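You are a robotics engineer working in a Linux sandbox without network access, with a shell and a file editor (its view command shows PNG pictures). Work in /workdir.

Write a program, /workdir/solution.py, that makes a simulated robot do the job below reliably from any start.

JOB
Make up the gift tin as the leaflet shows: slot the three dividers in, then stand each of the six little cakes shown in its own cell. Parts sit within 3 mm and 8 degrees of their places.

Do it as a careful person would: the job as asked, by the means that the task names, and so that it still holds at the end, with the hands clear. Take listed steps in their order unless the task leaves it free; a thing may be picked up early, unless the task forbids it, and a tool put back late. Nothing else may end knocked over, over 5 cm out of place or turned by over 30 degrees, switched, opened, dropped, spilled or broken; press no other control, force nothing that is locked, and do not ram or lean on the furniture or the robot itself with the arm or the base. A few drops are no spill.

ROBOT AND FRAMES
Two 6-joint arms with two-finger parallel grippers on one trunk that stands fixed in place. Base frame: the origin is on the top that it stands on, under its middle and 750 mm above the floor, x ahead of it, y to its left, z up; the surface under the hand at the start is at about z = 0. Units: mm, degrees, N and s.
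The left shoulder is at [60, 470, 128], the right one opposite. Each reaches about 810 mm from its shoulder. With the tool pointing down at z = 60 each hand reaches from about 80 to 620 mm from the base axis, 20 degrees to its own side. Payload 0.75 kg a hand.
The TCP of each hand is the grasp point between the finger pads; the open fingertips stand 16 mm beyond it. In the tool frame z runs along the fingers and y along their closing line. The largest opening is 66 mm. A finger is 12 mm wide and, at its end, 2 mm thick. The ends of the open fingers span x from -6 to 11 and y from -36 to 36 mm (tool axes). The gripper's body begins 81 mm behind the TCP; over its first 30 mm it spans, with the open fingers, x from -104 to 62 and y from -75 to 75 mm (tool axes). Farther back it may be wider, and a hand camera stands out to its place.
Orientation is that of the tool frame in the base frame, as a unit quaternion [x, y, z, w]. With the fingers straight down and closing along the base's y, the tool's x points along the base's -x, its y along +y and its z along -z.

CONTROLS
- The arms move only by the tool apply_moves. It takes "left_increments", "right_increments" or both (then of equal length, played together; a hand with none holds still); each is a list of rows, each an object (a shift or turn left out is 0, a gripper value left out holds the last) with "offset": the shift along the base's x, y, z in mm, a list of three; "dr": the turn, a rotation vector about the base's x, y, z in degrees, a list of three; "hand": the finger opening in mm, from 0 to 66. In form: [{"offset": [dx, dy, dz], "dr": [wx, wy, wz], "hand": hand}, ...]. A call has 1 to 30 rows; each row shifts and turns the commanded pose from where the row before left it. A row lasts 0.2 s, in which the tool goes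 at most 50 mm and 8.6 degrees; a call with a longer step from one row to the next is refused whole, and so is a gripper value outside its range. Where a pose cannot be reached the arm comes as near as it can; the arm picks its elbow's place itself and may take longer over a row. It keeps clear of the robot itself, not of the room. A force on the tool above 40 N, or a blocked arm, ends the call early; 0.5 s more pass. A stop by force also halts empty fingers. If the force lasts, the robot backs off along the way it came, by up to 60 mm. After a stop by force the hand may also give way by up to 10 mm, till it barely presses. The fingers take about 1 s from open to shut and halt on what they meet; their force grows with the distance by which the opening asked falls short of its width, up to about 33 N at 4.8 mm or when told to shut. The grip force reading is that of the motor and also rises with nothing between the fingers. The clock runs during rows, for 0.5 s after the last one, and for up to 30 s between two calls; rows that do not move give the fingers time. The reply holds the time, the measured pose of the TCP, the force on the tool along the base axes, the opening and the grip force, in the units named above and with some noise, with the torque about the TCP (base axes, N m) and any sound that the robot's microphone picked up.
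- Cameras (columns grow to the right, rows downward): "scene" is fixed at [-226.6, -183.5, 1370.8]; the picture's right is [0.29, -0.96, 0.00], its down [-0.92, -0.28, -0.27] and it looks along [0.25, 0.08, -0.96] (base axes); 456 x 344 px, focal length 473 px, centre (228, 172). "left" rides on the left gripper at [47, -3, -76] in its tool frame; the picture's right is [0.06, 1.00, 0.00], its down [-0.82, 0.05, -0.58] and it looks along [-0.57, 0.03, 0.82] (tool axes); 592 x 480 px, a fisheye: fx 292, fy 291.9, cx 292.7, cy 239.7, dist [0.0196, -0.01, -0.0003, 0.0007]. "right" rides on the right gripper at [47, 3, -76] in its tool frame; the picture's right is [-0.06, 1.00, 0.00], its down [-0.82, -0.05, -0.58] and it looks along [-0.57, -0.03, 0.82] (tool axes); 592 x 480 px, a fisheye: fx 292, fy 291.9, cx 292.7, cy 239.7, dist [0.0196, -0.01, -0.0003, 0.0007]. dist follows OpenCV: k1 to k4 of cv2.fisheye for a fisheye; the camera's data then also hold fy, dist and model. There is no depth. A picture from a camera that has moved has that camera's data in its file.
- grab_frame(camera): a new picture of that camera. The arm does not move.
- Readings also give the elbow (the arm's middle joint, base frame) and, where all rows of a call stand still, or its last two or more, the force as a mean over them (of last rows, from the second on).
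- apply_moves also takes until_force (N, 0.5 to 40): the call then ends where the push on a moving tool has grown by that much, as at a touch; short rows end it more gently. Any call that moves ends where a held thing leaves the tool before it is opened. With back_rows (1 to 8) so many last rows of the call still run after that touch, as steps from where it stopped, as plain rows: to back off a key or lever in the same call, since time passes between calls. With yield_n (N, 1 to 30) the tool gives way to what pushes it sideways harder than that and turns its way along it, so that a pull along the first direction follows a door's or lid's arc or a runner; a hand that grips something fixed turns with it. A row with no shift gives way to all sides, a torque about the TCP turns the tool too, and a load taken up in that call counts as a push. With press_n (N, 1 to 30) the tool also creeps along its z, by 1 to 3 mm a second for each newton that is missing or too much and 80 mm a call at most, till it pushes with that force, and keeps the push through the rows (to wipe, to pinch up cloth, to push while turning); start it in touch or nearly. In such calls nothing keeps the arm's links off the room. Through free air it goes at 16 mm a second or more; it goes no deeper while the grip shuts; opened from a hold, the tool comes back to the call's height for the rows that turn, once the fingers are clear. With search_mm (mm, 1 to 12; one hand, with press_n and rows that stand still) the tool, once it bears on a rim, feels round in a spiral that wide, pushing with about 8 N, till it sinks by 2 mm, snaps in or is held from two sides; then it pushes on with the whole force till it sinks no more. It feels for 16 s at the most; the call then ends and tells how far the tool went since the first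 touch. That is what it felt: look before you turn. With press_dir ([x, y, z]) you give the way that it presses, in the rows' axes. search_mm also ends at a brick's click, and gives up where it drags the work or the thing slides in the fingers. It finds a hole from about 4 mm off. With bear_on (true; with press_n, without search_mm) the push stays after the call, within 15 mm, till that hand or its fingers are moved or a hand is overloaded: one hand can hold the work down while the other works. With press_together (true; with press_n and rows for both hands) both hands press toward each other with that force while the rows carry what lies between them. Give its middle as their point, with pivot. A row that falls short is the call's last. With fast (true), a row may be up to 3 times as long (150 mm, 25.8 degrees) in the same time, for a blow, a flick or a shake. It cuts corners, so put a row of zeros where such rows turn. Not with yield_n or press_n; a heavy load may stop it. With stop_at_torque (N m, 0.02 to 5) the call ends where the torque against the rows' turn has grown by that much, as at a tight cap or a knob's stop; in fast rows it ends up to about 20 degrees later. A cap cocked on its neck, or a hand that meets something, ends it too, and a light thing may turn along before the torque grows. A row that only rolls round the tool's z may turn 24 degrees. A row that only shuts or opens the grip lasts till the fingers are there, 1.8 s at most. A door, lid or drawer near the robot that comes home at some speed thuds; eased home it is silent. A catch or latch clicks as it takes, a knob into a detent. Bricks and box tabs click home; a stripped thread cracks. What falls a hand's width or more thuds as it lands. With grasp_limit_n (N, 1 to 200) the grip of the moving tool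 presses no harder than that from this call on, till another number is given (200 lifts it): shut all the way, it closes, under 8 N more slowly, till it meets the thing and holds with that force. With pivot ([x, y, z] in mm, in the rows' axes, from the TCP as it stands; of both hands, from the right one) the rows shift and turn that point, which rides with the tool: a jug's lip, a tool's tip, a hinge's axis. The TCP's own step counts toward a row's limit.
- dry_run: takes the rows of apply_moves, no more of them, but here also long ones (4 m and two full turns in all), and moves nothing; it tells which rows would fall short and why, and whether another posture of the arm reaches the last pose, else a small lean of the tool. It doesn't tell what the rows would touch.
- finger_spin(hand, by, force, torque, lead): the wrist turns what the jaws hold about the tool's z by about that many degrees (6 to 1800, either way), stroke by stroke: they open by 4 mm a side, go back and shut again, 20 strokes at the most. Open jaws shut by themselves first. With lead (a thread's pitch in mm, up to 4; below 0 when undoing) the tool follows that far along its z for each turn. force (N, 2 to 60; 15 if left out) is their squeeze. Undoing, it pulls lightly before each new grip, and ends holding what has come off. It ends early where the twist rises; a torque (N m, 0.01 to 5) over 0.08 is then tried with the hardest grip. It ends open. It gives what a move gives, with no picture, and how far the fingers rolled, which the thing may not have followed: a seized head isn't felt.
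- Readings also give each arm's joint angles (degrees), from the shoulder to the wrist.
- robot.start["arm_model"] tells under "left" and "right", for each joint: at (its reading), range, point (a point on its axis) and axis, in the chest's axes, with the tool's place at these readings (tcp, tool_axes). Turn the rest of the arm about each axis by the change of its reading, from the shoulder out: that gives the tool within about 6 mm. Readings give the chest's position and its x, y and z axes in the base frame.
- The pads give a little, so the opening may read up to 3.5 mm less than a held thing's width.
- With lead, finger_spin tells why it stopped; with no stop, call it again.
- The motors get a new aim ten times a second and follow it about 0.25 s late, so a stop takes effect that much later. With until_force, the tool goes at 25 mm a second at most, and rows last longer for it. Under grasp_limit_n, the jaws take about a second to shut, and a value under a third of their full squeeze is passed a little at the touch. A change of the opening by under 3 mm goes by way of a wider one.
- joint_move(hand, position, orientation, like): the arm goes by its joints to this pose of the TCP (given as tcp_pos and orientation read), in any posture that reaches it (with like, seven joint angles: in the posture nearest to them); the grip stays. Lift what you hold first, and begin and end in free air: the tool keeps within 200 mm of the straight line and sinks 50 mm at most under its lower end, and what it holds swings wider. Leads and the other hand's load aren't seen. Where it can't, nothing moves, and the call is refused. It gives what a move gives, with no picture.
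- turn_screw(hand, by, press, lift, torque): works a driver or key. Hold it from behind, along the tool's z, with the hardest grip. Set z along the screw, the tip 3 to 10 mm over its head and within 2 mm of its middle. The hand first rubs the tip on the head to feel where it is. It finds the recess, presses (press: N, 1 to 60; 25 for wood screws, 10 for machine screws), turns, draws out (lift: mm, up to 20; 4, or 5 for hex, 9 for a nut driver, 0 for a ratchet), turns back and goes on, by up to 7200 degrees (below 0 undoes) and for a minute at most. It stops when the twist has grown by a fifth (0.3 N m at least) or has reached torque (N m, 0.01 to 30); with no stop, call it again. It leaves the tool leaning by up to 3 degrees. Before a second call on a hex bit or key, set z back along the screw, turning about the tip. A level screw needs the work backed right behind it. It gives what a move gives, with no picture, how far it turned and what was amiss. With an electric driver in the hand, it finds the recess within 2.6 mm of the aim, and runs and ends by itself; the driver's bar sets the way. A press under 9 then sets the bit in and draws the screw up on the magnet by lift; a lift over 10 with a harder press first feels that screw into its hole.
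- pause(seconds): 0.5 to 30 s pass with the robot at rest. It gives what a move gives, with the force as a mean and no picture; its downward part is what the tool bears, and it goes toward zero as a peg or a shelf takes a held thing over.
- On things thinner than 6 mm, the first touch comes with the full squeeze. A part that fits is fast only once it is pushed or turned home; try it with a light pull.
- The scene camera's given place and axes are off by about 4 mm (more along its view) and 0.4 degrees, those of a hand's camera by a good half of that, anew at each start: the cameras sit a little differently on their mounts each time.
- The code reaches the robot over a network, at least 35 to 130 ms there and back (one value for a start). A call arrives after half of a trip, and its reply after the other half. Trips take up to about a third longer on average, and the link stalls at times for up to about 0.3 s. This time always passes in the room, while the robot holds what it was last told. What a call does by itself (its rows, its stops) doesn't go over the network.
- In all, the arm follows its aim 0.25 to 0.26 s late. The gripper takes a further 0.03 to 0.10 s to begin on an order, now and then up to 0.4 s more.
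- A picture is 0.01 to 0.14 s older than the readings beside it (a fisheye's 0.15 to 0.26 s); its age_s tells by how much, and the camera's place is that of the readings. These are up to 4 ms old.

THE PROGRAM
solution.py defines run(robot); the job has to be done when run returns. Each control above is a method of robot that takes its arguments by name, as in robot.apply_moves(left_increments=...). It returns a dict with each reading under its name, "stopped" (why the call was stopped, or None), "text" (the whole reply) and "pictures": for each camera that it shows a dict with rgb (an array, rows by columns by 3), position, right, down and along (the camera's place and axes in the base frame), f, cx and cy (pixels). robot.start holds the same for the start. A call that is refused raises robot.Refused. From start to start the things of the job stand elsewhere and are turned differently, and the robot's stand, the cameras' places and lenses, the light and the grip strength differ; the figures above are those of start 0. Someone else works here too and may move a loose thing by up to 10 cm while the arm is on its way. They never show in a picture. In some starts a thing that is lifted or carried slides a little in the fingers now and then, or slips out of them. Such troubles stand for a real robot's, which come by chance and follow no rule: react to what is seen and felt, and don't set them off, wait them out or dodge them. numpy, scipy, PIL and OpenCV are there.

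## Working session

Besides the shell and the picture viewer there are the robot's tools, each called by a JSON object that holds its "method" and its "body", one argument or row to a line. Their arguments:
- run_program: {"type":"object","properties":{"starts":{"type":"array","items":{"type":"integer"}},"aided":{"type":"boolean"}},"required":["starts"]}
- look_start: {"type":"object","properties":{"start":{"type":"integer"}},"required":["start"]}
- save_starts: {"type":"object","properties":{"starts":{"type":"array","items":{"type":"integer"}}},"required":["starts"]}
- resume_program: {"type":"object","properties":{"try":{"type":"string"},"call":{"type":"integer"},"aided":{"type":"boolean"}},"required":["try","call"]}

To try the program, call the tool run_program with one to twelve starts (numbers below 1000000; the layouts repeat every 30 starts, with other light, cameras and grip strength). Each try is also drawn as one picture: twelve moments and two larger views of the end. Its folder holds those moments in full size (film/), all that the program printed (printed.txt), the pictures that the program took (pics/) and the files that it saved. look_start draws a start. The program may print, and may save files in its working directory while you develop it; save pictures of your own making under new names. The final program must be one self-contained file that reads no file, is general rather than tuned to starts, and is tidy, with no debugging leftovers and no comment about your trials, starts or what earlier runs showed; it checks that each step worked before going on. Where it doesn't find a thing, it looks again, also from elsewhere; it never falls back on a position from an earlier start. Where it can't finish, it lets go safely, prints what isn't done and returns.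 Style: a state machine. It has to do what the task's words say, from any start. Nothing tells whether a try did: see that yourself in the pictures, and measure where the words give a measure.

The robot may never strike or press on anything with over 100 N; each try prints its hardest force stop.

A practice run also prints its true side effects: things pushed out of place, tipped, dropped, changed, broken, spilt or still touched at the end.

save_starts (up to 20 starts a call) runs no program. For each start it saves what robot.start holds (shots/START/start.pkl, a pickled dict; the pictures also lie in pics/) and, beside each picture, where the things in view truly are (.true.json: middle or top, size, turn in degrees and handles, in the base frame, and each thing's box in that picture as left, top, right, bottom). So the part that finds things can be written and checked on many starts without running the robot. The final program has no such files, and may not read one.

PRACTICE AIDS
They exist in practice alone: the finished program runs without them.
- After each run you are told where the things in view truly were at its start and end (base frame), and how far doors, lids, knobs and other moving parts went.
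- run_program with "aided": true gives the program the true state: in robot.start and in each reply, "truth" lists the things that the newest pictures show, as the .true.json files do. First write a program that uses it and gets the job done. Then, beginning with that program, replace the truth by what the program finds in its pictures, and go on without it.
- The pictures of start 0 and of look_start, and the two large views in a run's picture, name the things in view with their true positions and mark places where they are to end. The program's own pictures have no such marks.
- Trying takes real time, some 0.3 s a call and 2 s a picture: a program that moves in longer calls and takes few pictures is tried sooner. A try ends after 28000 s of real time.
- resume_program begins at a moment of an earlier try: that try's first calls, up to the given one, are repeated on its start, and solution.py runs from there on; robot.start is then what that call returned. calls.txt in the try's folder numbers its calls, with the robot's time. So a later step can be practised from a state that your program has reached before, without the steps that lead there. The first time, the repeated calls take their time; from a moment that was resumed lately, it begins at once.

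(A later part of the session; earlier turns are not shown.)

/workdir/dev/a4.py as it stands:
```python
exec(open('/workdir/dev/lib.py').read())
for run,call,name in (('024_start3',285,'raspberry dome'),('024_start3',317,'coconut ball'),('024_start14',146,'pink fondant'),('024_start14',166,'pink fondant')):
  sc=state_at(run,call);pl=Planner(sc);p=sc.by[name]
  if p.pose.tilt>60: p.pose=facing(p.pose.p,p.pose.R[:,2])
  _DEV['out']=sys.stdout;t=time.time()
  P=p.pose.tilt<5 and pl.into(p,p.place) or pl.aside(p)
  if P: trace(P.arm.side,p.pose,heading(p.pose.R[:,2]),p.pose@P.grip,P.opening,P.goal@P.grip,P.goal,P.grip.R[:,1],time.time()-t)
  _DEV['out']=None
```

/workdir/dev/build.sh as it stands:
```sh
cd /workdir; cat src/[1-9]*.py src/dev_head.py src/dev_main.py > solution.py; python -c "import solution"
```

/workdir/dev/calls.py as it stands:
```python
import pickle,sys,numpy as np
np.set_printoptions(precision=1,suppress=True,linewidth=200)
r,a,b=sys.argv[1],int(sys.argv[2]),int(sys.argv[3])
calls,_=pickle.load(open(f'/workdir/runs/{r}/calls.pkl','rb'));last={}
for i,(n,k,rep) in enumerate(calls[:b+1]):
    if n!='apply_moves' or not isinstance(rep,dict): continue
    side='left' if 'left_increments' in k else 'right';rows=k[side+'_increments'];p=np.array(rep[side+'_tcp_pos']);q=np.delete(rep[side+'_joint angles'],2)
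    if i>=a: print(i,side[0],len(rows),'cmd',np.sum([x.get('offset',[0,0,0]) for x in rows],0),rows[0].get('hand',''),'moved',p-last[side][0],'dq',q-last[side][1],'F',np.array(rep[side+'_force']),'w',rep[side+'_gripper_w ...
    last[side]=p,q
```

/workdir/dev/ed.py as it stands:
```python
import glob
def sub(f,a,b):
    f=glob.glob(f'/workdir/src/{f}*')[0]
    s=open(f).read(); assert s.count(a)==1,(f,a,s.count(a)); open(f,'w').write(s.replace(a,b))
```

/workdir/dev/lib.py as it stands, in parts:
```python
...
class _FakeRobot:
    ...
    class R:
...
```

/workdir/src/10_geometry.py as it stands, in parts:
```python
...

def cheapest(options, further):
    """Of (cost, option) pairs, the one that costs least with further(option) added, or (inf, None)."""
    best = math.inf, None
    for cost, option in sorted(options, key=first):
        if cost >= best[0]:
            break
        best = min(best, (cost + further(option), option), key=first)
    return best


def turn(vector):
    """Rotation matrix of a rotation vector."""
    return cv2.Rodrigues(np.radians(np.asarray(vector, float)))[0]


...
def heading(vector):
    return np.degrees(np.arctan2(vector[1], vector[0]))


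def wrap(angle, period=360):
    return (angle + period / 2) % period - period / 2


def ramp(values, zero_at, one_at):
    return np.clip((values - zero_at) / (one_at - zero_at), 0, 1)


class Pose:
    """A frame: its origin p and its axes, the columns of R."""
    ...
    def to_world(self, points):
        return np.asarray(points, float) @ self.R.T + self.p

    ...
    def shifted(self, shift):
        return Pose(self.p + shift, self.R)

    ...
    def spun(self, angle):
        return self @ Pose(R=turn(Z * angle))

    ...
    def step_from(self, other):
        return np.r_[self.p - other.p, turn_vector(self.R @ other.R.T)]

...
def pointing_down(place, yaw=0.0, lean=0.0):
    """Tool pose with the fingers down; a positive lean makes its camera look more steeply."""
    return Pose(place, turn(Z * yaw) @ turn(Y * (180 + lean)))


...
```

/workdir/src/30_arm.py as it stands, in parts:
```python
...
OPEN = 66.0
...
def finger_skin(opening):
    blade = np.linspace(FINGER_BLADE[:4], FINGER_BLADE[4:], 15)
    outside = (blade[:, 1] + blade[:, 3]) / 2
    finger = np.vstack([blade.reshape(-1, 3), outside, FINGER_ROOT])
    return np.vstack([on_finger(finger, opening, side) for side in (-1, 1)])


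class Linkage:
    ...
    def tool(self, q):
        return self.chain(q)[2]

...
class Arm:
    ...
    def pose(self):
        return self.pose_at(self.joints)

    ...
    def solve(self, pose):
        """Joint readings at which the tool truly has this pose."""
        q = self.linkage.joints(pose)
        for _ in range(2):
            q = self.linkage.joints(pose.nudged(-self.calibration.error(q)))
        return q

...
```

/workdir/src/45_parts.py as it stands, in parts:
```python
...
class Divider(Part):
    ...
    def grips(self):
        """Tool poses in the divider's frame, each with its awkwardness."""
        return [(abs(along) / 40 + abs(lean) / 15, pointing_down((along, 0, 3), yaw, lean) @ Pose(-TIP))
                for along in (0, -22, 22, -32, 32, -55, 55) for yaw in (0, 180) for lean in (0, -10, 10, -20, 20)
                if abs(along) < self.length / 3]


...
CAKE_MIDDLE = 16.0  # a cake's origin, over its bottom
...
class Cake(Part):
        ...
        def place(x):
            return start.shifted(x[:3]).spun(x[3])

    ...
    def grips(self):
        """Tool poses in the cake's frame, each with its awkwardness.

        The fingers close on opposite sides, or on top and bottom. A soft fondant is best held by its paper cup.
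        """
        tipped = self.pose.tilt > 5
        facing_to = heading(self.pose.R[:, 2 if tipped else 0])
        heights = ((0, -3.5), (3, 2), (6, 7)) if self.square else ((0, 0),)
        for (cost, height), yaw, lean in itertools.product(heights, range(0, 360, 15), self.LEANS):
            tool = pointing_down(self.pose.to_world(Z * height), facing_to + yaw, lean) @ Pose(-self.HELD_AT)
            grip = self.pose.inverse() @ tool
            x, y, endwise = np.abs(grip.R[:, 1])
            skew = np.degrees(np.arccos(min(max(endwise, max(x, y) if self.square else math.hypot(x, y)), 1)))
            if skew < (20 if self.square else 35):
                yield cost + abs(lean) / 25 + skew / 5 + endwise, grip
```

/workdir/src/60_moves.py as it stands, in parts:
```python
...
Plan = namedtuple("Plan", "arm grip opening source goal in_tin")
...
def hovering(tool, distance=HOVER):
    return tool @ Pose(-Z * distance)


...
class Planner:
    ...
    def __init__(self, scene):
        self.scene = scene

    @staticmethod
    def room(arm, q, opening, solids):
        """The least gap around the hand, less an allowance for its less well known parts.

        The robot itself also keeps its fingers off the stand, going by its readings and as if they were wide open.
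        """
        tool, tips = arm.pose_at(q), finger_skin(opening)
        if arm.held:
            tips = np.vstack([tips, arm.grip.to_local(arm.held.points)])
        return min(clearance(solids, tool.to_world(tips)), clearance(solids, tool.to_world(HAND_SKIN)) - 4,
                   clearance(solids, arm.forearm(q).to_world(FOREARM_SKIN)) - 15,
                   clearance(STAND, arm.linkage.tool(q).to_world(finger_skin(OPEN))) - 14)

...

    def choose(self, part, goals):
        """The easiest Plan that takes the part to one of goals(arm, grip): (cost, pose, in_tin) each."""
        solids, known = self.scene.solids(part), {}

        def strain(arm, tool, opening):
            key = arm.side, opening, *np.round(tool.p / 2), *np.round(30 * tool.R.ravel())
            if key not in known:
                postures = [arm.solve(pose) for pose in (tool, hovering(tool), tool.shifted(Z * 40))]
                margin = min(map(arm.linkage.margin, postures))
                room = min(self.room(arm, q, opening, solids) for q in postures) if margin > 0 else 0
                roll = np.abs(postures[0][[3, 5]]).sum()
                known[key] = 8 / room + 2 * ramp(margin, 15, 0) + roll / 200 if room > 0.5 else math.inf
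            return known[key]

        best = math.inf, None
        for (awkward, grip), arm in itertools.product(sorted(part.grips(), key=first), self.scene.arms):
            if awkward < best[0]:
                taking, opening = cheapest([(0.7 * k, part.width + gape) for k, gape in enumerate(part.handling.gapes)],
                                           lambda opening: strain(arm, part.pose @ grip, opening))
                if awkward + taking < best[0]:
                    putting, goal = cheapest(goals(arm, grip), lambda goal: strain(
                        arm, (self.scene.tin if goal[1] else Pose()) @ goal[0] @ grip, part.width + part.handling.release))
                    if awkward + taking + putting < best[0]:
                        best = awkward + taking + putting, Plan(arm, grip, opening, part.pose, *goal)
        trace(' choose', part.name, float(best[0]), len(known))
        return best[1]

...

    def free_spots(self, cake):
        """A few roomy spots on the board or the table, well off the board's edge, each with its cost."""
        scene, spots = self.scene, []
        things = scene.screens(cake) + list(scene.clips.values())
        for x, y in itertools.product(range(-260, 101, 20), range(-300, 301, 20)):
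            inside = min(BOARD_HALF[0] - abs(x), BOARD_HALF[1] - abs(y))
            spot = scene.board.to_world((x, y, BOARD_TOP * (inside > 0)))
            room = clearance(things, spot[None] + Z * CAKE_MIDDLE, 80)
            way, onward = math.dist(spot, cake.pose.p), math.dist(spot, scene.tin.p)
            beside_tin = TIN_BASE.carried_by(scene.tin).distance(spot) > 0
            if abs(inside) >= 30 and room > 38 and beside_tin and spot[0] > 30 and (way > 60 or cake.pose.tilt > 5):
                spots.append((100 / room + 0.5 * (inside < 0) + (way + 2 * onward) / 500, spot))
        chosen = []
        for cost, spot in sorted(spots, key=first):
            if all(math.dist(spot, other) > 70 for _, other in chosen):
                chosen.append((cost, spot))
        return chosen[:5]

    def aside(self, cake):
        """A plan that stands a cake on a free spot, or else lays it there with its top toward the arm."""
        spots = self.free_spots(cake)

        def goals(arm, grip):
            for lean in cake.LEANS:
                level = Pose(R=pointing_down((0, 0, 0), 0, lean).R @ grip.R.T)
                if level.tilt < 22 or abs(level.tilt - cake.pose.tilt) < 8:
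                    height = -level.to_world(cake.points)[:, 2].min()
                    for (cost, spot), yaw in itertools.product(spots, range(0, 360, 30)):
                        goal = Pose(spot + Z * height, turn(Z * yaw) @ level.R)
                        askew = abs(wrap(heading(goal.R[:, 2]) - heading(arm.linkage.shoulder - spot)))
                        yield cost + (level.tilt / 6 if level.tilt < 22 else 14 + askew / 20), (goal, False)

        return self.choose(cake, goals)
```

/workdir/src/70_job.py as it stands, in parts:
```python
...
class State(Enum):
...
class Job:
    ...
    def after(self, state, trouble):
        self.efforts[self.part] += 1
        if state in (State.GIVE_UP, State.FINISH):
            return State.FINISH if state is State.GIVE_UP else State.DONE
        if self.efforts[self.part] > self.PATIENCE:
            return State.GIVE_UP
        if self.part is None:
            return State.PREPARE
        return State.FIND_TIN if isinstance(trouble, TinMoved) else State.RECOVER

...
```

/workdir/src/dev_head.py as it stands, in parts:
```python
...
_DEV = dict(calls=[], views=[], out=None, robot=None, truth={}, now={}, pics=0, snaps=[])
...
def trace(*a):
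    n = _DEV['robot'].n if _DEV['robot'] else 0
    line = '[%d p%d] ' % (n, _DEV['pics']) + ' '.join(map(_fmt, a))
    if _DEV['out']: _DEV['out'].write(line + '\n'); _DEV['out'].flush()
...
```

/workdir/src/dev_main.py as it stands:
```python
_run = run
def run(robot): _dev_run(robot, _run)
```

```bash
cd /workdir && cat > dev/e.py <<'E'
from ed import sub
s=open('/workdir/src/60_moves.py').read()
a=s.index("    def choose(");b=s.index("    def free_spots(")
sub('60',s[a:b],'''    def strains(self, part):
        """A function that tells how cramped a hand is when it takes or leaves the part in a tool pose."""
        solids, known = self.scene.solids(part), {}

        def strain(arm, tool, gape):
            key = arm.side, gape, *np.round(tool.p / 2), *np.round(30 * tool.R.ravel())
            if key not in known:
                postures = [arm.solve(pose) for pose in (tool, hovering(tool), tool.shifted(Z * 40))]
                margin = min(map(arm.linkage.margin, postures))
                room = min(self.room(arm, q, part.width + gape, solids) for q in postures) if margin > 0 else 0
                roll = np.abs(postures[0][[3, 5]]).sum()
                failures = sum(np.linalg.norm(tool.step_from(failed)) < 18 for failed in self.failed_grips)
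                known[key] = 8 / room + 2 * ramp(margin, 15, 0) + roll / 200 + 3 * failures if room > 0.5 else math.inf
            return known[key]

        return strain

    def choose(self, part, goals, in_tin):
        """The easiest Plan that takes the part to one of goals(grip), which are (cost, pose) pairs."""
        strain, frame = self.strains(part), self.scene.tin if in_tin else Pose()
        gapes = [(0.7 * k, gape) for k, gape in enumerate(part.handling.gapes)]
        best = math.inf, None
        for (awkward, grip), arm in itertools.product(sorted(part.grips(), key=first), self.scene.arms):
            if awkward < best[0]:
                taking, gape = cheapest(gapes, lambda gape: strain(arm, part.pose @ grip, gape))
                if awkward + taking < best[0]:
                    putting, goal = cheapest(goals(grip), lambda goal: strain(arm, frame @ goal @ grip, part.handling.release))
                    if awkward + taking + putting < best[0]:
                        best = awkward + taking + putting, Plan(arm, grip, part.width + gape, part.pose, goal, in_tin)
        trace(' choose', part.name, float(best[0]))
        return best[1]

    def into(self, part, place):
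        return self.choose(part, lambda grip: [(0, place.spun(angle)) for angle in part.spins], in_tin=True)

''')
s=open('/workdir/src/60_moves.py').read()
a=s.index("    def aside(")
sub('60',s[a:],'''    def aside(self, cake):
        """A plan that stands a cake on a free spot, or else lays it where a hand can come at it from its top."""
        places, strain = list(itertools.product(self.free_spots(cake), range(0, 360, 30))), self.strains(cake)

        @functools.cache
        def righting(place, yaw):
            tools = [pointing_down(place, yaw + about, lean) @ Pose(-cake.HELD_AT) for about, lean in ((180, -55), (0, 35))]
            return 14 + 2 * min(strain(arm, tool, cake.handling.gapes[0]) for arm in self.scene.arms for tool in tools)

        def goals(grip):
            for lean in cake.LEANS:
                level = Pose(R=pointing_down((0, 0, 0), 0, lean).R @ grip.R.T)
                stands, height = level.tilt < 22, -level.to_world(cake.points)[:, 2].min()
                for (cost, spot), yaw in places if stands or abs(level.tilt - cake.pose.tilt) < 8 else []:
                    cost += level.tilt / 6 if stands else righting(tuple(spot + Z * CAKE_MIDDLE), yaw)
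                    yield cost, Pose(spot + Z * height, turn(Z * (yaw if stands else yaw - heading(level.R[:, 2]))) @ level.R)

        return self.choose(cake, goals, in_tin=False)


''')
sub('60',"        self.scene = scene\n","        self.scene = scene\n        self.failed_grips = []  # tool poses\n")
sub('60',"finger_skin(OPEN))) - 14)","finger_skin(OPEN))) - 10)")
sub('70','''        self.efforts[self.part] += 1
        if state in (State.GIVE_UP''','''        self.efforts[self.part] += 1
        if state in (State.PICK, State.CARRY):
            self.planner.failed_grips.append(self.plan.source @ self.plan.grip)
        if state in (State.GIVE_UP''')
E
cd dev && python e.py; cd ..; sh dev/build.sh; sed -i 's/^  _DEV\[.out.\]=None/  if P: print([why_room(P.arm,P.arm.solve(t),P.opening,sc.solids(p))+" open %.0f"%clearance(STAND,P.arm.linkage.tool(P.arm.solve(t)).to_world(finger_skin(66))) for t in (p.pose@P.grip,(p.pose@P.grip).shifted(Z*40))])\n&/' dev/a4.py; cp dev/a4.py dev/t_plan.py; python dev/a4.py
```

```text
[0 p0]  choose raspberry dome 6.52
[0 p0] right <-65.8 -69.9 15.9 y-0.0 t0.0> 0.00 <-65.8 -69.9 27.9 y-165.0 t165.0> 52 <-29.5 0.0 39.9 y-135.0 t165.0> <-29.5 0.0 28.0 y30.0 t0.0> [-0.3 1.0 0.0] 14.17
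['8 hand [-108.0 4.0 390.0] (22, 22, 320) open 22', '12 hand [-108.0 4.0 390.0] (22, 22, 320) open 27']
[0 p0]  choose coconut ball 27.15
[0 p0] right <22.5 -78.2 16.7 y-2.7 t103.0> 177.28 <20.7 -83.9 27.0 y72.3 t165.0> 52 <186.0 -207.6 36.0 y-77.8 t180.0> <186.7 -210.6 24.5 y150.2 t98.8> [0.2 0.3 -0.9] 27.31
['8 tips [186.8 9.4 0.0] (130, 320, 8) open 16', '23 tips [-3.0 4.0 0.0] (50, 50, 40) open 22']
[0 p0]  choose pink fondant 30.30
[0 p0] right <26.9 -66.6 16.4 y3.3 t95.0> -176.65 <32.2 -72.0 27.0 y108.3 t165.0> 48 <36.4 -113.1 28.8 y133.2 t180.0> <31.3 -112.6 16.8 y-29.9 t98.7> [0.1 -0.3 -1.0] 25.26
['6 tips [191.4 7.3 0.0] (130, 320, 8) open 14', '19 hand [-103.7 2.1 390.0] (22, 22, 320) open 21']
[0 p0]  choose pink fondant 21.23
[0 p0] right <124.3 -224.4 24.5 y63.8 t99.5> -116.17 <127.2 -218.6 36.6 y-116.2 t180.0> 48 <137.8 -212.7 36.1 y180.0 t180.0> <131.2 -212.7 24.0 y-0.0 t99.5> [0.0 -1.0 -0.0] 116.22
['13 tips [191.4 7.3 0.0] (130, 320, 8) open 60', '31 tips [66.2 -192.8 23.6] (17, 17, 16) open 60']
```

```bash
cd /workdir && cat > dev/e.py <<'E'
from ed import sub
sub('10','''def cheapest(options, further):
    """Of (cost, option) pairs, the one that costs least with further(option) added, or (inf, None)."""
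    best = math.inf, None
    for cost, option in sorted(options, key=first):
        if cost >= best[0]:
''','''def cheapest(options, further, limit=math.inf):
    """Of (cost, option) pairs, the one that costs least with further(option) added, or (inf, None)."""
    best = math.inf, None
    for cost, option in sorted(options, key=first):
        if cost >= min(best[0], limit):
''')
s=open('/workdir/src/60_moves.py').read()
a=s.index("        best = math.inf, None\n");b=s.index("    def into(")
sub('60',s[a:b],'''        least, plan = math.inf, None
        for (cost, grip), arm in itertools.product(sorted(part.grips(), key=first), self.scene.arms):
            taking, gape = cheapest(gapes, lambda gape: strain(arm, part.pose @ grip, gape), least - cost)
            cost += taking
            if cost < least:
                putting, goal = cheapest(goals(grip), lambda goal: strain(arm, frame @ goal @ grip, part.handling.release),
                                         least - cost)
                if cost + putting < least:
                    least, plan = cost + putting, Plan(arm, grip, part.width + gape, part.pose, goal, in_tin)
        trace(' choose', part.name, float(least))
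        return plan

''')
s=open('/workdir/src/60_moves.py').read()
a=s.index("    def aside(")
sub('60',s[a:],'''    def aside(self, cake):
        """A plan that stands a cake on a free spot, or else lays it where a hand can come at it from its top."""
        strain = self.strains(cake)

        def righting(spot, yaw):
            tools = [pointing_down(spot + Z * CAKE_MIDDLE, yaw + about, lean) for about, lean in ((180, -55), (0, 35))]
            return min(strain(arm, tool @ Pose(-cake.HELD_AT), 18) for arm in self.scene.arms for tool in tools)

        def held_level(grip):
            for lean in cake.LEANS:
                pose = Pose(R=pointing_down((0, 0, 0), 0, lean).R @ grip.R.T)
                yield pose.shifted(-Z * pose.to_world(cake.points)[:, 2].min())

        def standing(grip):
            return [(cost + pose.tilt / 6, place @ pose)
                    for pose in held_level(grip) if pose.tilt < 22 for cost, place in places]

        def lying(grip):
            return [(cost, place.spun(-heading(pose.R[:, 2])) @ pose)
                    for pose in held_level(grip) if abs(pose.tilt - cake.pose.tilt) < 8 for cost, place in beds]

        places = [(cost, Pose(spot).spun(yaw)) for cost, spot in self.free_spots(cake) for yaw in range(0, 360, 30)]
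        beds = [(cost + 2 * righting(place.p, heading(place.R[:, 0])), place) for cost, place in places]
        return self.choose(cake, standing, in_tin=False) or self.choose(cake, lying, in_tin=False)


''')
sub('45',"((0, -3.5), (3, 2), (6, 7)) if self.square else ((0, 0),)","((0, -3.5 * self.square), (3, 2), (6, 7))[:3 if self.square and not tipped else 1]")
sub('45',"self.pose.to_world(Z * height), facing_to","self.pose.to_world(Z * height * (not tipped or abs(wrap(yaw, 180)) < 45)), facing_to")
E
cd dev && python e.py; cd ..; sh dev/build.sh; python dev/t_plan.py
```

```text
[0 p0]  choose raspberry dome 6.52
[0 p0] right <-65.8 -69.9 15.9 y-0.0 t0.0> 0.00 <-65.8 -69.9 27.9 y-165.0 t165.0> 52 <-29.5 0.0 39.9 y-135.0 t165.0> <-29.5 0.0 28.0 y30.0 t0.0> [-0.3 1.0 0.0] 12.01
['8 hand [-108.0 4.0 390.0] (22, 22, 320) open 22', '12 hand [-108.0 4.0 390.0] (22, 22, 320) open 27']
[0 p0]  choose coconut ball inf
[0 p0]  choose coconut ball 13.15
[0 p0] right <22.5 -78.2 16.7 y-2.7 t103.0> 177.28 <20.7 -83.9 27.0 y72.3 t165.0> 52 <186.0 -207.6 36.0 y-77.8 t180.0> <186.7 -210.6 24.5 y150.2 t98.8> [0.2 0.3 -0.9] 30.34
['8 tips [186.8 9.4 0.0] (130, 320, 8) open 16', '23 tips [-3.0 4.0 0.0] (50, 50, 40) open 22']
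[0 p0]  choose pink fondant inf
[0 p0]  choose pink fondant 15.88
[0 p0] right <26.9 -66.6 16.4 y3.3 t95.0> -176.65 <28.7 -72.2 26.7 y108.3 t165.0> 48 <33.4 -114.8 28.3 y133.2 t180.0> <31.3 -112.6 16.8 y-29.9 t98.7> [0.1 -0.3 -1.0] 10.89
['7 hand [1.3 2.1 0.0] (32, 32, 103) open 15', '18 hand [-103.7 2.1 390.0] (22, 22, 320) open 18']
[0 p0]  choose pink fondant inf
[0 p0]  choose pink fondant 7.23
[0 p0] right <124.3 -224.4 24.5 y63.8 t99.5> -116.17 <127.2 -218.6 36.6 y-116.2 t180.0> 48 <137.8 -212.7 36.1 y180.0 t180.0> <131.2 -212.7 24.0 y-0.0 t99.5> [0.0 -1.0 -0.0] 7.13
['13 tips [191.4 7.3 0.0] (130, 320, 8) open 60', '31 tips [66.2 -192.8 23.6] (17, 17, 16) open 60']
```

{"method": "run_program", "body": {
  "starts": [3,14,1,5,6,7,8,9,10,11,12,13],
  "aided": true
}}

```text
start 3: the simulator could not run this start; take another

start 14: the simulator could not run this start; take another

start 1: the simulator could not run this start; take another

start 5: the program ran to its end; ended at 1085 s after 348 calls; force stops 0; side effects: none; picture: runs/027_start5/film.png
truly, at the start (base frame, mm): long divider middle [190.0, 170.0, 21.0], turned -180.0 degrees; short divider middle [190.0, 220.0, 21.0], turned -180.0 degrees; short divider middle [190.0, 270.0, 21.0], turned -180.0 degrees; pink fondant cake middle [293.0, -46.0, 24.0], turned 119.0 degrees; chocolate truffle middle [295.0, 29.0, 25.0], turned 20.0 degrees; green macaron middle [262.0, -206.0, 23.0], turned 81.0 degrees; lemon fondant cake middle [204.0, -200.0, 24.0], turned -158.0 degrees; raspberry dome middle [69.0, -104.0, 24.0], turned 87.0 degrees; coconut ball middle [190.0, -272.0, 25.0], turned 99.0 degrees; apricot dome middle [262.0, -140.0, 24.0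], turned 72.0 degrees; gift tin leaflet middle [457.0, 64.0, 133.0], turned -87.0 degrees; gift tin middle [190.0, 5.0, 22.0], turned -90.0 degrees; blue pastry board middle [190.0, 5.0, 9.0], turned -90.0 degrees; purple macaron middle [118.0, -140.0, 23.0], turned 90.0 degrees
truly, at the end (base frame, mm): long divider middle [190.0, 5.0, 25.0], turned 90.0 degrees; short divider middle [190.0, 35.0, 25.0], turned 180.0 degrees; short divider middle [190.0, -25.0, 25.0], turned 180.0 degrees; pink fondant cake middle [219.0, 62.0, 28.0], turned 88.0 degrees; chocolate truffle middle [219.0, 5.0, 29.0], turned 19.0 degrees; green macaron middle [219.0, -53.0, 27.0], turned -17.0 degrees; lemon fondant cake middle [161.0, 63.0, 28.0], turned -91.0 degrees; raspberry dome middle [161.0, 5.0, 28.0], turned 131.0 degrees; coconut ball middle [160.0, -53.0, 29.0], turned -101.0 degrees; apricot dome middle [262.0, -140.0, 24.0], turned 72.0 degrees; purple macaron middle [118.0, -140.0, 23.0], turned 90.0 degrees; gift tin leaflet middle [457.0, 64.0, 133.0], turned -87.0 degrees
truly, parts that move: light switch rocker turns from -7 (shut) to 7 (open) degrees: 7 at the start, 7 to 7 on the way, 7 at the end
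pick: the green macaron is no longer where it was
The gift tin is made up.

start 6: the simulator could not run this start; take another

start 7: the simulator could not run this start; take another

start 8: the simulator could not run this start; take another

start 9: the program did not end by itself; ended at 316 s after 135 calls; force stops 0; side effects: divider short0 is still touched; picture: runs/027_start9/film.png
truly, at the start (base frame, mm): long divider middle [190.0, 170.0, 21.0], turned -180.0 degrees; short divider middle [190.0, 220.0, 21.0], turned -180.0 degrees; short divider middle [190.0, 270.0, 21.0], turned -180.0 degrees; pink fondant cake middle [-45.0, -163.0, 16.0], turned 149.0 degrees; chocolate truffle middle [44.0, -99.0, 20.0], turned -61.0 degrees; green macaron middle [276.0, -196.0, 23.0], turned 107.0 degrees; lemon fondant cake middle [262.0, -272.0, 24.0], turned 90.0 degrees; raspberry dome middle [207.0, -200.0, 24.0], turned 82.0 degrees; coconut ball middle [173.0, -125.0, 25.0], turned -138.0 degrees; apricot dome middle [262.0, -140.0, 24.0], turned 72.0 degrees; gift tin leaflet middle [456.0, -19.0, 133.0], turned -91.0 degrees; gift tin middle [190.0, 5.0, 22.0], turned -90.0 degrees; blue pastry board middle [190.0, 5.0, 9.0], turned -90.0 degrees; purple macaron middle [118.0, -140.0, 23.0], turned 90.0 degrees
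truly, at the end (base frame, mm): long divider middle [191.0, 3.0, 25.0], turned 90.0 degrees; short divider middle [190.0, 32.0, 38.0], turned -180.0 degrees; short divider middle [190.0, -26.0, 25.0], turned -180.0 degrees; pink fondant cake middle [-45.0, -163.0, 16.0], turned 149.0 degrees; chocolate truffle middle [44.0, -99.0, 20.0], turned -60.0 degrees; green macaron middle [276.0, -196.0, 23.0], turned 107.0 degrees; lemon fondant cake middle [262.0, -272.0, 24.0], turned 90.0 degrees; raspberry dome middle [207.0, -200.0, 24.0], turned 82.0 degrees; coconut ball middle [173.0, -125.0, 25.0], turned -138.0 degrees; gift tin middle [190.0, 3.0, 22.0], turned -90.0 degrees; blue pastry board middle [190.0, 5.0, 9.0], turned -90.0 degrees; apricot dome middle [262.0, -140.0, 24.0], turned 72.0 degrees; purple macaron middle [118.0, -140.0, 23.0], turned 90.0 degrees; gift tin leaflet middle [456.0, -19.0, 133.0], turned -91.0 degrees
truly, parts that move: light switch rocker turns from -7 (shut) to 7 (open) degrees: 7 at the start, 7 to 7 on the way, 7 at the end

start 10: the program ran to its end; ended at 1062 s after 366 calls; force stops 0; side effects: none; picture: runs/027_start10/film.png
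truly, at the start (base frame, mm): long divider middle [190.0, 170.0, 21.0], turned -180.0 degrees; short divider middle [190.0, 220.0, 21.0], turned -180.0 degrees; short divider middle [190.0, 270.0, 21.0], turned -180.0 degrees; pink fondant cake middle [118.0, -272.0, 24.0], turned 108.0 degrees; chocolate truffle middle [111.0, 133.0, 25.0], turned 85.0 degrees; green macaron middle [14.0, -91.0, 15.0], turned 0.0 degrees; lemon fondant cake middle [262.0, -272.0, 24.0], turned 90.0 degrees; raspberry dome middle [118.0, -206.0, 24.0], turned 99.0 degrees; coconut ball middle [195.0, -196.0, 25.0], turned -58.0 degrees; gift tin leaflet middle [441.0, 43.0, 133.0], turned -89.0 degrees; apricot dome middle [262.0, -140.0, 24.0], turned 72.0 degrees; gift tin middle [190.0, 5.0, 22.0], turned -90.0 degrees; blue pastry board middle [190.0, 5.0, 9.0], turned -90.0 degrees; purple macaron middle [118.0, -140.0, 23.0], turned 90.0 degrees
truly, at the end (base frame, mm): long divider middle [189.0, 6.0, 25.0], turned 90.0 degrees; short divider middle [189.0, 36.0, 25.0], turned 180.0 degrees; short divider middle [189.0, -24.0, 25.0], turned 180.0 degrees; pink fondant cake middle [220.0, 66.0, 28.0], turned 90.0 degrees; chocolate truffle middle [218.0, 6.0, 29.0], turned 129.0 degrees; green macaron middle [218.0, -53.0, 27.0], turned 0.0 degrees; lemon fondant cake middle [160.0, 65.0, 28.0], turned 91.0 degrees; raspberry dome middle [159.0, 7.0, 28.0], turned 69.0 degrees; coconut ball middle [159.0, -53.0, 29.0], turned -163.0 degrees; apricot dome middle [262.0, -140.0, 24.0], turned 72.0 degrees; purple macaron middle [118.0, -140.0, 23.0], turned 90.0 degrees; gift tin leaflet middle [441.0, 43.0, 133.0], turned -89.0 degrees
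truly, parts that move: light switch rocker turns from -7 (shut) to 7 (open) degrees: 7 at the start, 7 to 7 on the way, 7 at the end
The gift tin is made up.

start 11: the program ran to its end; ended at 1261 s after 485 calls; force stops 0; side effects: none; picture: runs/027_start11/film.png
truly, at the start (base frame, mm): long divider middle [290.0, 70.0, 21.0], turned -180.0 degrees; short divider middle [290.0, 120.0, 21.0], turned -180.0 degrees; short divider middle [290.0, 170.0, 21.0], turned -180.0 degrees; pink fondant cake middle [109.0, -110.0, 16.0], turned -157.0 degrees; chocolate truffle middle [361.0, -302.0, 25.0], turned 150.0 degrees; green macaron middle [126.0, -288.0, 17.0], turned 65.0 degrees; lemon fondant cake middle [395.0, -126.0, 24.0], turned 138.0 degrees; raspberry dome middle [218.0, -306.0, 24.0], turned 99.0 degrees; coconut ball middle [288.0, -305.0, 25.0], turned -143.0 degrees; apricot dome middle [362.0, -240.0, 24.0], turned 72.0 degrees; gift tin middle [290.0, -95.0, 22.0], turned -90.0 degrees; purple macaron middle [218.0, -240.0, 23.0], turned 90.0 degrees; blue pastry board middle [290.0, -95.0, 9.0], turned -90.0 degrees; gift tin leaflet middle [545.0, -94.0, 133.0], turned -87.0 degrees
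truly, at the end (base frame, mm): long divider middle [292.0, -94.0, 25.0], turned 90.0 degrees; short divider middle [292.0, -123.0, 25.0], turned 0.0 degrees; short divider middle [292.0, -64.0, 25.0], turned 0.0 degrees; pink fondant cake middle [321.0, -34.0, 28.0], turned 90.0 degrees; chocolate truffle middle [322.0, -93.0, 29.0], turned 99.0 degrees; green macaron middle [322.0, -152.0, 27.0], turned -175.0 degrees; lemon fondant cake middle [263.0, -34.0, 28.0], turned 90.0 degrees; raspberry dome middle [262.0, -93.0, 28.0], turned 9.0 degrees; coconut ball middle [263.0, -153.0, 29.0], turned 142.0 degrees; purple macaron middle [218.0, -240.0, 23.0], turned 90.0 degrees; apricot dome middle [362.0, -240.0, 24.0], turned 72.0 degrees; gift tin middle [292.0, -94.0, 22.0], turned -90.0 degrees; blue pastry board middle [290.0, -95.0, 9.0], turned -90.0 degrees; gift tin leaflet middle [545.0, -94.0, 133.0], turned -87.0 degrees
truly, parts that move: light switch rocker turns from -7 (shut) to 7 (open) degrees: 7 at the start, 7 to 7 on the way, 7 at the end
slot_in: the short divider caught on the tin
The gift tin is made up.

start 12: the simulator could not run this start; take another

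start 13: the simulator could not run this start; take another
```

```bash
cd /workdir; free -m; df -h /workdir | tail -1; ls -la runs/027_* | head -60; tail -n 3 runs/027_start9/trace.txt runs/027_start9/printed.txt runs/027_start9/calls.txt; python dev/report.py 027_start5 027_start10 027_start11; du -sh runs; ps aux --sort=-rss | head -5 | cut -c1-200
```

```text
               total        used        free      shared  buff/cache   available
Mem:            3984         345        3595          13         270        3639
Swap:              0           0           0
/dev/vda        252G  4.0G   78G   5% /
runs/027_start1:
total 168
drwxr-xr-x  4 agent agent  4096 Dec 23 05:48 .
drwxr-xr-x 71 agent agent  4096 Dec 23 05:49 ..
drwxr-xr-x  2 agent agent 16384 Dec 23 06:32 .link
drwxr-xr-x  2 agent agent  4096 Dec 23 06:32 pics
-rw-r--r--  1 agent agent    50 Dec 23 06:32 printed.txt
-rw-r--r--  1 agent agent 94684 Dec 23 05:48 solution.py
-rw-r--r--  1 agent agent 36029 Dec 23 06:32 trace.txt

runs/027_start10:
total 6424
drwxr-xr-x  4 agent agent    4096 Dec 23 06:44 .
drwxr-xr-x 71 agent agent    4096 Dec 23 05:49 ..
-rw-r--r--  1 agent agent 4776046 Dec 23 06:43 calls.pkl
-rw-r--r--  1 agent agent    8567 Jan  1  1970 calls.txt
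drwxr-xr-x  2 agent agent    4096 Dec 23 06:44 film
-rw-r--r--  1 agent agent 1356930 Jan  1  1970 film.png
drwxr-xr-x  2 agent agent   12288 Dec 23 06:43 pics
-rw-r--r--  1 agent agent      25 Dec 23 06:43 printed.txt
-rw-r--r--  1 agent agent  239105 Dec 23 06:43 snaps.pkl
-rw-r--r--  1 agent agent   94684 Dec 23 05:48 solution.py
-rw-r--r--  1 agent agent   52948 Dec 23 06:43 trace.txt

runs/027_start11:
total 8396
drwxr-xr-x  4 agent agent    4096 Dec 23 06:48 .
drwxr-xr-x 71 agent agent    4096 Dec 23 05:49 ..
-rw-r--r--  1 agent agent 6508482 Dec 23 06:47 calls.pkl
-rw-r--r--  1 agent agent   11483 Jan  1  1970 calls.txt
drwxr-xr-x  2 agent agent    4096 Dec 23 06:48 film
-rw-r--r--  1 agent agent 1531611 Jan  1  1970 film.png
drwxr-xr-x  2 agent agent   12288 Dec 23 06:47 pics
-rw-r--r--  1 agent agent      70 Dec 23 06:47 printed.txt
-rw-r--r--  1 agent agent  334791 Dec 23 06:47 snaps.pkl
-rw-r--r--  1 agent agent   94684 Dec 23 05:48 solution.py
-rw-r--r--  1 agent agent   77079 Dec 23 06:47 trace.txt

runs/027_start12:
total 176
drwxr-xr-x  4 agent agent  4096 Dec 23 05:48 .
drwxr-xr-x 71 agent agent  4096 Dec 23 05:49 ..
drwxr-xr-x  2 agent agent 20480 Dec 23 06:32 .link
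drwxr-xr-x  2 agent agent  4096 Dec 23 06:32 pics
-rw-r--r--  1 agent agent     0 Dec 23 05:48 printed.txt
-rw-r--r--  1 agent agent 94684 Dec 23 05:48 solution.py
-rw-r--r--  1 agent agent 39522 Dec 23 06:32 trace.txt

runs/027_start13:
total 148
drwxr-xr-x  4 agent agent  4096 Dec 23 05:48 .
drwxr-xr-x 71 agent agent  4096 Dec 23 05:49 ..
drwxr-xr-x  2 agent agent 12288 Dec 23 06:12 .link
drwxr-xr-x  2 agent agent  4096 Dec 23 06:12 pics
-rw-r--r--  1 agent agent     0 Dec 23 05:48 printed.txt
-rw-r--r--  1 agent agent 94684 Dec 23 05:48 solution.py
-rw-r--r--  1 agent agent 21272 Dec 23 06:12 trace.txt

runs/027_start14:
total 164
==> runs/027_start9/trace.txt <==
[134 p42]  stage 1.74 15 0 [-0.5 0.2 -0.3 0.2 0.2 0.2]
[135 p43]    TRUE short divider [190 32 38] -180 0
[135 p43]    TRUE gift tin [190 3 22] -90 0

==> runs/027_start9/printed.txt <==

==> runs/027_start9/calls.txt <==
133 313.8 s apply_moves
134 316.2 s apply_moves
135 316.3 s grab_frame
027_start5 picks 10 [348 p98] real 3270.55 cpu 331.52 tin +0 +0 +0° err 2.1 0.5 1.1 1.1 0.5 1.1
     [228 p68] TROUBLE the green macaron is no longer where it was
027_start10 picks 9 [366 p93] real 3296.63 cpu 329.15 tin -1 +1 +0° err 1.8 0.5 0.5 0.5 1.1 0.5
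027_start11 picks 12 [485 p129] real 3556.89 cpu 380.32 tin +2 +1 +0° err 1.1 1.1 1.1 1.1 1.1 0.5
     [174 p51] TROUBLE the short divider caught on the tin
2.2G	runs
USER       PID %CPU %MEM    VSZ   RSS TTY      STAT START   TIME COMMAND
root         1  0.6  0.3  66532 14216 ?        S<Ll 01:45   2:06 /process_api --firecracker-init --addr 0.0.0.0:2024 --max-ws-buffer-size 32768 --block-local-connections --log-vsock-port 5002 --contro
agent     5053  0.0  0.1   7112  4228 ?        R    06:48   0:00 ps aux --sort=-rss
agent      445  0.0  0.0   6172  3412 ?        Ss   01:45   0:00 bash /dev/fd/3
```

```bash
cd /workdir && dmesg 2>/dev/null | grep -i "out of memory" | tail -3; cat > dev/e.py <<'E'
from ed import sub
sub('dev_head',"    if s.index is not None: _DEV['views'].append(s)\n","    _keep(s)\ndef _keep(v):\n    if v.index is not None: _DEV['views'][v.index] = (v.camera.p, v.camera.R, np.packbits(v.usable), v.gain)\n")
sub('dev_head',"views=[], out","views={}, out")
sub('dev_head',"    for arm, v in zip(arms, views):\n","    for arm, v in zip(arms, views):\n        _keep(v)\n")
sub('dev_head',"views = {v.index: (v.camera.p, v.camera.R, np.packbits(v.usable), v.gain) for v in _DEV['views']}","views = _DEV['views']")
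sub('dev_head',"_time.process_time() - c0)","_time.process_time() - c0, 'MB', __import__('resource').getrusage(0).ru_maxrss // 1024)")
E
cd dev && python e.py; cd ..; sh dev/build.sh; python dev/report.py 027 | cut -c1-150; grep -B45 "caught on" runs/027_start11/trace.txt | grep -v "look\|  divider" | cut -c1-170
```

```text
027_start1 picks 6 [237 p65]  aim right [208.9 -199.8 24.0] 2.23 <197.9 -227.3 114.5 y-120.0 t175.0> True
     [232 p64] TROUBLE the green macaron is no longer where it was
027_start3 picks 4 [172 p57]    TRUE short divider [192 33 57] -180 3
027_start5 picks 10 [348 p98] real 3270.55 cpu 331.52 tin +0 +0 +0° err 2.1 0.5 1.1 1.1 0.5 1.1
     [228 p68] TROUBLE the green macaron is no longer where it was
027_start6 picks 7 [238 p69] STATE PICK lemon fondant
     [154 p47] TROUBLE the right arm stopped: stopped in row 13 (right hand): the held thing left the tool; the commanded pose is now the measured one
027_start7 picks 4 [161 p49]   outline [0.0 -0.1 -0.0 0.1 -1.1 -0.1] [130] [130]
027_start8 picks 3 [142 p43]  locate short divider <242.7 -120.0 25.0 y179.6 t0.0> -> <242.3 -121.6 25.0 y180.0 t0.0> 2.22
027_start9 picks 3 [135 p43]    TRUE gift tin [190 3 22] -90 0
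027_start10 picks 9 [366 p93] real 3296.63 cpu 329.15 tin -1 +1 +0° err 1.8 0.5 0.5 0.5 1.1 0.5
027_start11 picks 12 [485 p129] real 3556.89 cpu 380.32 tin +2 +1 +0° err 1.1 1.1 1.1 1.1 1.1 0.5
     [174 p51] TROUBLE the short divider caught on the tin
027_start12 picks 7 [277 p75]    TRUE chocolate truffle [321 -90 29] -123 0
027_start13 picks 3 [142 p44] HELD short divider 1.50
027_start14 picks 7 [218 p61]    TRUE pink fondant cake [217 64 68] 89 0
     [154 p49] TROUBLE the right arm stopped: it can go no farther
[143 p42] MISFIT short divider 1.26 <0.7 -0.8 -0.8 y-0.1 t0.0>
[143 p42] STATE NEXT_PART short divider
[143 p42] STATE FIND short divider
[144 p42]  aim left [293.6 165.5 20.3] 2.66 <294.6 209.5 119.2 y90.0 t145.0> True
[146 p43]  locate short divider <293.6 165.5 20.3 y-179.9 t1.3> -> <293.3 163.6 19.9 y179.8 t0.3> 1.50
[146 p43]  aim left [293.3 163.6 19.9] 3.38 <292.4 119.7 118.9 y-90.0 t145.0> True
[149 p44]  locate short divider <293.3 163.6 19.9 y179.8 t0.3> -> <293.3 163.4 19.6 y179.8 t0.1> 1.55
[149 p44] STATE CHECK_FIT short divider
[149 p44] MISFIT short divider 235.15 <0.2 234.8 -5.4 y179.7 t0.1>
[149 p44] STATE CHOOSE_GRIP short divider
[149 p44]  choose short divider 3.58
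[149 p44] PLAN left <321.1 163.2 37.9 y179.8 t170.0> 28 <265.5 -71.5 43.2 y0.0 t170.0> <293.3 -71.4 25.0 y0.0 t0.0>
[149 p44] STATE PICK short divider
[155 p45]  track short divider <294.4 163.3 19.7 y179.7 t0.2> [1.1 -0.1 0.1 -0.3 -0.0 -0.0] 2.22
[158 p45] GRIP 1.20 33.30 [0.7 0.4 -0.2 0.0 -0.1 0.2]
[158 p45] STATE CARRY short divider
[161 p45] STATE SLOT_IN short divider
[161 p45]  aim right [293.3 -71.4 58.0] 5.38 <321.2 -167.8 141.5 y-75.0 t145.0> True
[164 p47] HELD short divider 1.20
[164 p47]  track short divider <292.5 -73.0 69.8 y-0.2 t0.4> [1.3 -0.2 2.6 0.4 0.3 -0.2] 2.02
[168 p48]    TRUE short divider [289 -64 56] 0 3
[169 p49] HELD short divider 1.20
[169 p49]  track short divider <291.0 -71.2 57.3 y0.1 t3.0> [-0.6 0.2 0.3 0.0 -0.3 -0.0] 1.94
[169 p49] ALIGN 1.20 [-0.8 -0.1 -0.7 -0.1 -0.4 0.1]
[170 p49]  stage -1.50 24 7 [-1.3 0.8 -0.0 0.2 -0.0 0.1]
[171 p49]  stage 0.70 24 7 [0.1 -2.2 2.4 -0.7 -0.1 -0.1]
[172 p49]  stage 1.25 15 0 [-0.9 -2.2 6.0 -0.5 -0.2 -0.3]
[173 p50]    TRUE long divider [292 -94 25] 90 0
[173 p50]    TRUE short divider [292 -66 44] 0 1
[173 p50]    TRUE gift tin [292 -93 22] -90 0
[174 p51] HELD short divider 1.20
[174 p51]  track short divider <295.3 -73.6 45.6 y-0.1 t0.6> [1.4 -0.1 -0.2 0.0 -0.1 0.1] 2.07
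[174 p51] DIPPED 5.37 [1.8 -2.7 20.5 -0.5 -0.2 -0.1]
[174 p51] TROUBLE the short divider caught on the tin
```

```bash
cd /workdir && python dev/calls.py 027_start11 163 190; grep -A32 "caught on" runs/027_start11/trace.txt | grep  "stage\|ALIGN\|DIPPED\|TRUE" | cut -c1-170;  grep -B12 -A3 "TROUBLE" runs/027_start14/trace.txt runs/027_start6/trace.txt -h| grep -v "look\|  divider\|outline" | cut -c1-230; grep "MISFIT\|DIPPED" runs/027_start{3,7}/trace.txt | cut -c1-170
```

```text
165 l 5 cmd [ 0.6  1.2 -9.8]  moved [  3.4   3.6 -12.7] dq [-1.5  0.5  1.3  3.1 -0.9 -0.7] F [-1.2  4.1 -2.9] w 1.2 32.6
166 l 4 cmd [-1.7 -1.3  1.9]  moved [-1.3 -0.8  1.4] dq [ 0.1  0.  -0.2  0.1  0.  -0.2] F [-2.4  8.  -2.6] w 1.2 33.0
167 l 4 cmd [-0.4 -0.4  1. ]  moved [-1.6 -2.   0.7] dq [ 0.3  0.  -0.1 -0.2 -0.1  0.2] F [-0.8  3.3 -3. ] w 1.2 33.1
170 l 8 cmd [ 0.8 -0.6 -9.1]  moved [-0.3  0.8 -8.1] dq [-0.1  0.3  1.   0.3 -1.   0. ] F [-1.2  2.5 -1.4] w 1.2 33.1
171 l 5 cmd [ 2.6 -0.1  0. ]  moved [ 3.7 -2.7  2.3] dq [-0.4  0.1 -0.7  0.2 -0.3 -0.5] F [  3.8 -10.1   1.5] w 1.2 32.7
172 l 10 cmd [ -0.    0.2 -11.8]  moved [-1.4  0.2 -7.5] dq [ 1.4 -0.9  3.5 -3.6 -3.3  1.9] F [-1.1  0.3  0.8] w 1.2 32.8
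175 l 6 cmd [-1.2 -0.9 23.5]  moved [ 0.2 -0.3 18.3] dq [-0.1 -0.3 -2.9  0.2  3.1 -0.6] F [ 2.5 -6.4  0.3] w 1.2 33.3
176 l 4 cmd [-1.8  2.8  4.3]  moved [-3.   2.1  2.6] dq [ 0.2 -0.5  0.3  0.1  0.7  0. ] F [  3.5 -11.5   1. ] w 1.2 33.3
177 r 6 cmd [-22.2 -60.8  37.8]  moved [-21.7 -62.   41.9] dq [ -5.1 -18.1  12.1  -2.7  -2.2  12.7] F [-3.9 -1.9 -2.7] w 66.0 0.0
180 l 4 cmd [ 1.3 -0.6 -6.9]  moved [ 3.6  0.6 -5.6] dq [-1.4  0.9 -0.9  3.   0.4 -1.1] F [  4.  -11.5   2.2] w 1.2 33.1
181 l 4 cmd [-1.  -0.2 -0.5]  moved [-3.   1.6 -0.6] dq [ 0.4  0.1  0.  -0.3  0.7  0. ] F [ 0.5  0.8 -1.4] w 1.2 33.1
182 l 4 cmd [ 0.5 -0.7 -0.1]  moved [ 0.4 -2.7  0.7] dq [ 0.   0.2 -0.5  0.1 -0.3  0. ] F [-0.6  0.2 -0.9] w 1.2 32.7
183 l 4 cmd [ 0.4  0.3 -0.3]  moved [ 1.7 -0.2  5.2] dq [-0.2  0.  -1.   0.   0.9  0. ] F [-5.4 16.4 -1.6] w 1.2 32.5
184 l 4 cmd [-0.4  0.6 -0.4]  moved [-0.4  0.5 -4.4] dq [ 0.   0.   0.8  0.  -0.7  0. ] F [-0.9  3.1 -1.6] w 1.2 33.4
185 l 4 cmd [-0.1  0.1 -0.1]  moved [-0.3  0.7  0. ] dq [0.  0.  0.  0.  0.2 0. ] F [-5.1 13.2 -2.8] w 1.2 32.7
188 l 4 cmd [-0.1  0.1  0.2]  moved [-1.1 -1.  -2.9] dq [-0.1  0.6 -0.6  0.7  0.3 -0.1] F [ 2.9 -9.2  1.1] w 1.2 33.1
189 l 4 cmd [0.6 0.4 0.6]  moved [ 1.1 -0.1  0.1] dq [-0.1  0.   0.1  0.  -0.1 -0.1] F [ 1.2 -3.7 -1.5] w 1.2 33.5
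190 l 4 cmd [-0.   0.3  0.5]  moved [-0.2  0.3  1.2] dq [ 0.  -0.2  0.   0.   0.  -0.3] F [  4.9 -14.3   1.1] w 1.2 33.3
[178 p52]    TRUE short divider [289 -64 65] 0 0
[186 p54]    TRUE short divider [290 -64 59] 0 3
[187 p55] ALIGN 2.18 [0.4 -0.1 2.2 -0.0 -0.7 0.1]
[193 p56]    TRUE short divider [290 -63 57] 0 4
[194 p57] ALIGN 1.25 [-0.4 1.0 0.7 0.1 0.2 0.1]
[195 p57]  stage -1.50 24 7 [0.2 -0.7 0.7 -0.0 0.1 -0.1]
[196 p57]  stage 0.70 24 7 [-0.1 0.6 0.2 0.2 0.2 -0.0]
[197 p57]  stage 0.89 15 0 [-0.2 -0.5 -1.1 0.0 0.2 -0.3]
[198 p58]    TRUE short divider [292 -64 38] 0 1
[199 p59] DIPPED 1.12 [0.7 -0.2 14.4 -0.0 0.2 -0.2]
[200 p59]  stage 0 -2 0 [0.1 -0.9 3.9 -0.0 -0.4 -0.1]
[147 p48]   cake raspberry dome 1 0.983/0
[147 p48]  locate raspberry dome <200.3 -187.1 23.8 y0.0 t0.0> -> <201.5 -186.5 23.9 y0.0 t0.0> 1.40
[147 p48] STATE CHECK_FIT pink fondant
[147 p48] MISFIT pink fondant 234.23 <-193.7 -131.2 -11.2 y-0.2 t94.6>
[147 p48] STATE CHOOSE_GRIP pink fondant
[147 p48]  choose pink fondant inf
[147 p48]  choose pink fondant 19.72
[147 p48] PLAN right <28.9 -72.9 25.9 y104.7 t155.0> 48 <82.3 -270.4 32.4 y-14.4 t145.0> <91.2 -272.6 24.8 y-41.3 t91.9>
[147 p48] STATE PICK pink fondant
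[153 p49]  track pink fondant <26.7 -66.1 16.6 y-0.3 t94.6> [-0.2 -0.6 -0.2 0.0 0.0 0.0] 1.40
[154 p49] TEXT right hand out of reach, approached as far as the arm can: row 6 (row 6: the arm would meet the robot's body; short by 6.0 mm and 0.0 degrees)
[154 p49] TROUBLE the right arm stopped: it can go no farther
[154 p49] STATE RECOVER pink fondant
[157 p49] STATE FIND pink fondant
[157 p49]  aim right [26.7 -66.1 16.6] 2.85 <40.0 -125.6 98.0 y105.0 t155.0> True
--
[144 p46] MISFIT pink fondant 263.17 <-35.8 -260.7 -4.0 y21.3 t0.0>
[144 p46] STATE CHOOSE_GRIP pink fondant
[144 p46]  choose pink fondant 9.12
[144 p46] PLAN right <288.6 -189.2 37.9 y-68.9 t165.0> 48 <325.2 71.3 41.9 y-90.2 t165.0> <325.2 71.3 28.0 y-0.2 t0.0>
[144 p46] STATE PICK pink fondant
[150 p47]  track pink fondant <288.2 -189.7 23.9 y21.5 t0.0> [-0.4 -0.4 -0.1 0.0 0.0 0.4] 1.37
[152 p47] GRIP 29.00 2.50 [1.0 -0.6 0.2 -0.1 -0.2 -0.1]
[152 p47] STATE CARRY pink fondant
[154 p47] TEXT stopped in row 13 (right hand): the held thing left the tool; the commanded pose is now the measured one
[154 p47] TROUBLE the right arm stopped: stopped in row 13 (right hand): the held thing left the tool; the commanded pose is now the measured one
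[154 p47] STATE RECOVER pink fondant
[155 p48]    TRUE pink fondant cake [319 62 28] 88 0
runs/027_start3/trace.txt:[31 p13] MISFIT long divider 117.41 <165.6 0.1 -5.4 y-89.9 t0.8>
runs/027_start3/trace.txt:[61 p22] DIPPED 0.79 [0.4 0.2 15.3 0.5 0.3 -0.0]
runs/027_start3/trace.txt:[72 p24] MISFIT long divider 1.73 <-1.0 -0.3 -0.7 y-179.3 t0.9>
runs/027_start3/trace.txt:[77 p26] MISFIT short divider 245.98 <-0.4 245.8 -5.5 y-179.8 t1.2>
runs/027_start3/trace.txt:[107 p37] DIPPED 1.71 [1.3 -0.5 16.3 -0.0 -0.1 0.2]
runs/027_start3/trace.txt:[116 p39] MISFIT short divider 1.45 <0.9 -0.9 -0.7 y180.0 t0.0>
runs/027_start3/trace.txt:[122 p41] MISFIT short divider 237.05 <-0.2 236.9 -5.3 y-179.9 t1.0>
runs/027_start3/trace.txt:[147 p50] DIPPED 2.58 [1.3 0.9 17.3 0.3 -0.5 0.1]
runs/027_start3/trace.txt:[156 p52] MISFIT short divider 2.60 <-1.1 -0.5 -0.3 y-178.2 t0.1>
runs/027_start7/trace.txt:[31 p13] MISFIT long divider 116.87 <164.7 0.1 -5.4 y-89.8 t2.9>
runs/027_start7/trace.txt:[52 p20] DIPPED 2.77 [1.0 0.9 12.1 0.2 0.2 -0.0]
runs/027_start7/trace.txt:[62 p22] MISFIT long divider 1.99 <1.4 -0.5 -1.1 y179.5 t0.8>
runs/027_start7/trace.txt:[69 p24] MISFIT short divider 248.64 <-1.9 248.5 -5.6 y-179.9 t1.5>
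runs/027_start7/trace.txt:[101 p33] DIPPED 2.64 [-0.6 -0.4 12.7 -0.2 1.0 -0.3]
runs/027_start7/trace.txt:[112 p35] MISFIT short divider 1.13 <0.2 -1.0 -0.4 y0.0 t0.0>
runs/027_start7/trace.txt:[118 p37] MISFIT short divider 239.92 <-2.1 239.8 -5.2 y-179.9 t0.1>
runs/027_start7/trace.txt:[144 p44] DIPPED 3.19 [0.6 -0.4 18.6 0.2 0.5 0.1]
runs/027_start7/trace.txt:[153 p46] MISFIT short divider 1.61 <1.0 -1.2 -0.6 y180.0 t0.0>
runs/027_start7/trace.txt:[157 p48] MISFIT pink fondant 348.56 <-102.9 -333.0 -3.8 y16.5 t0.0>
```

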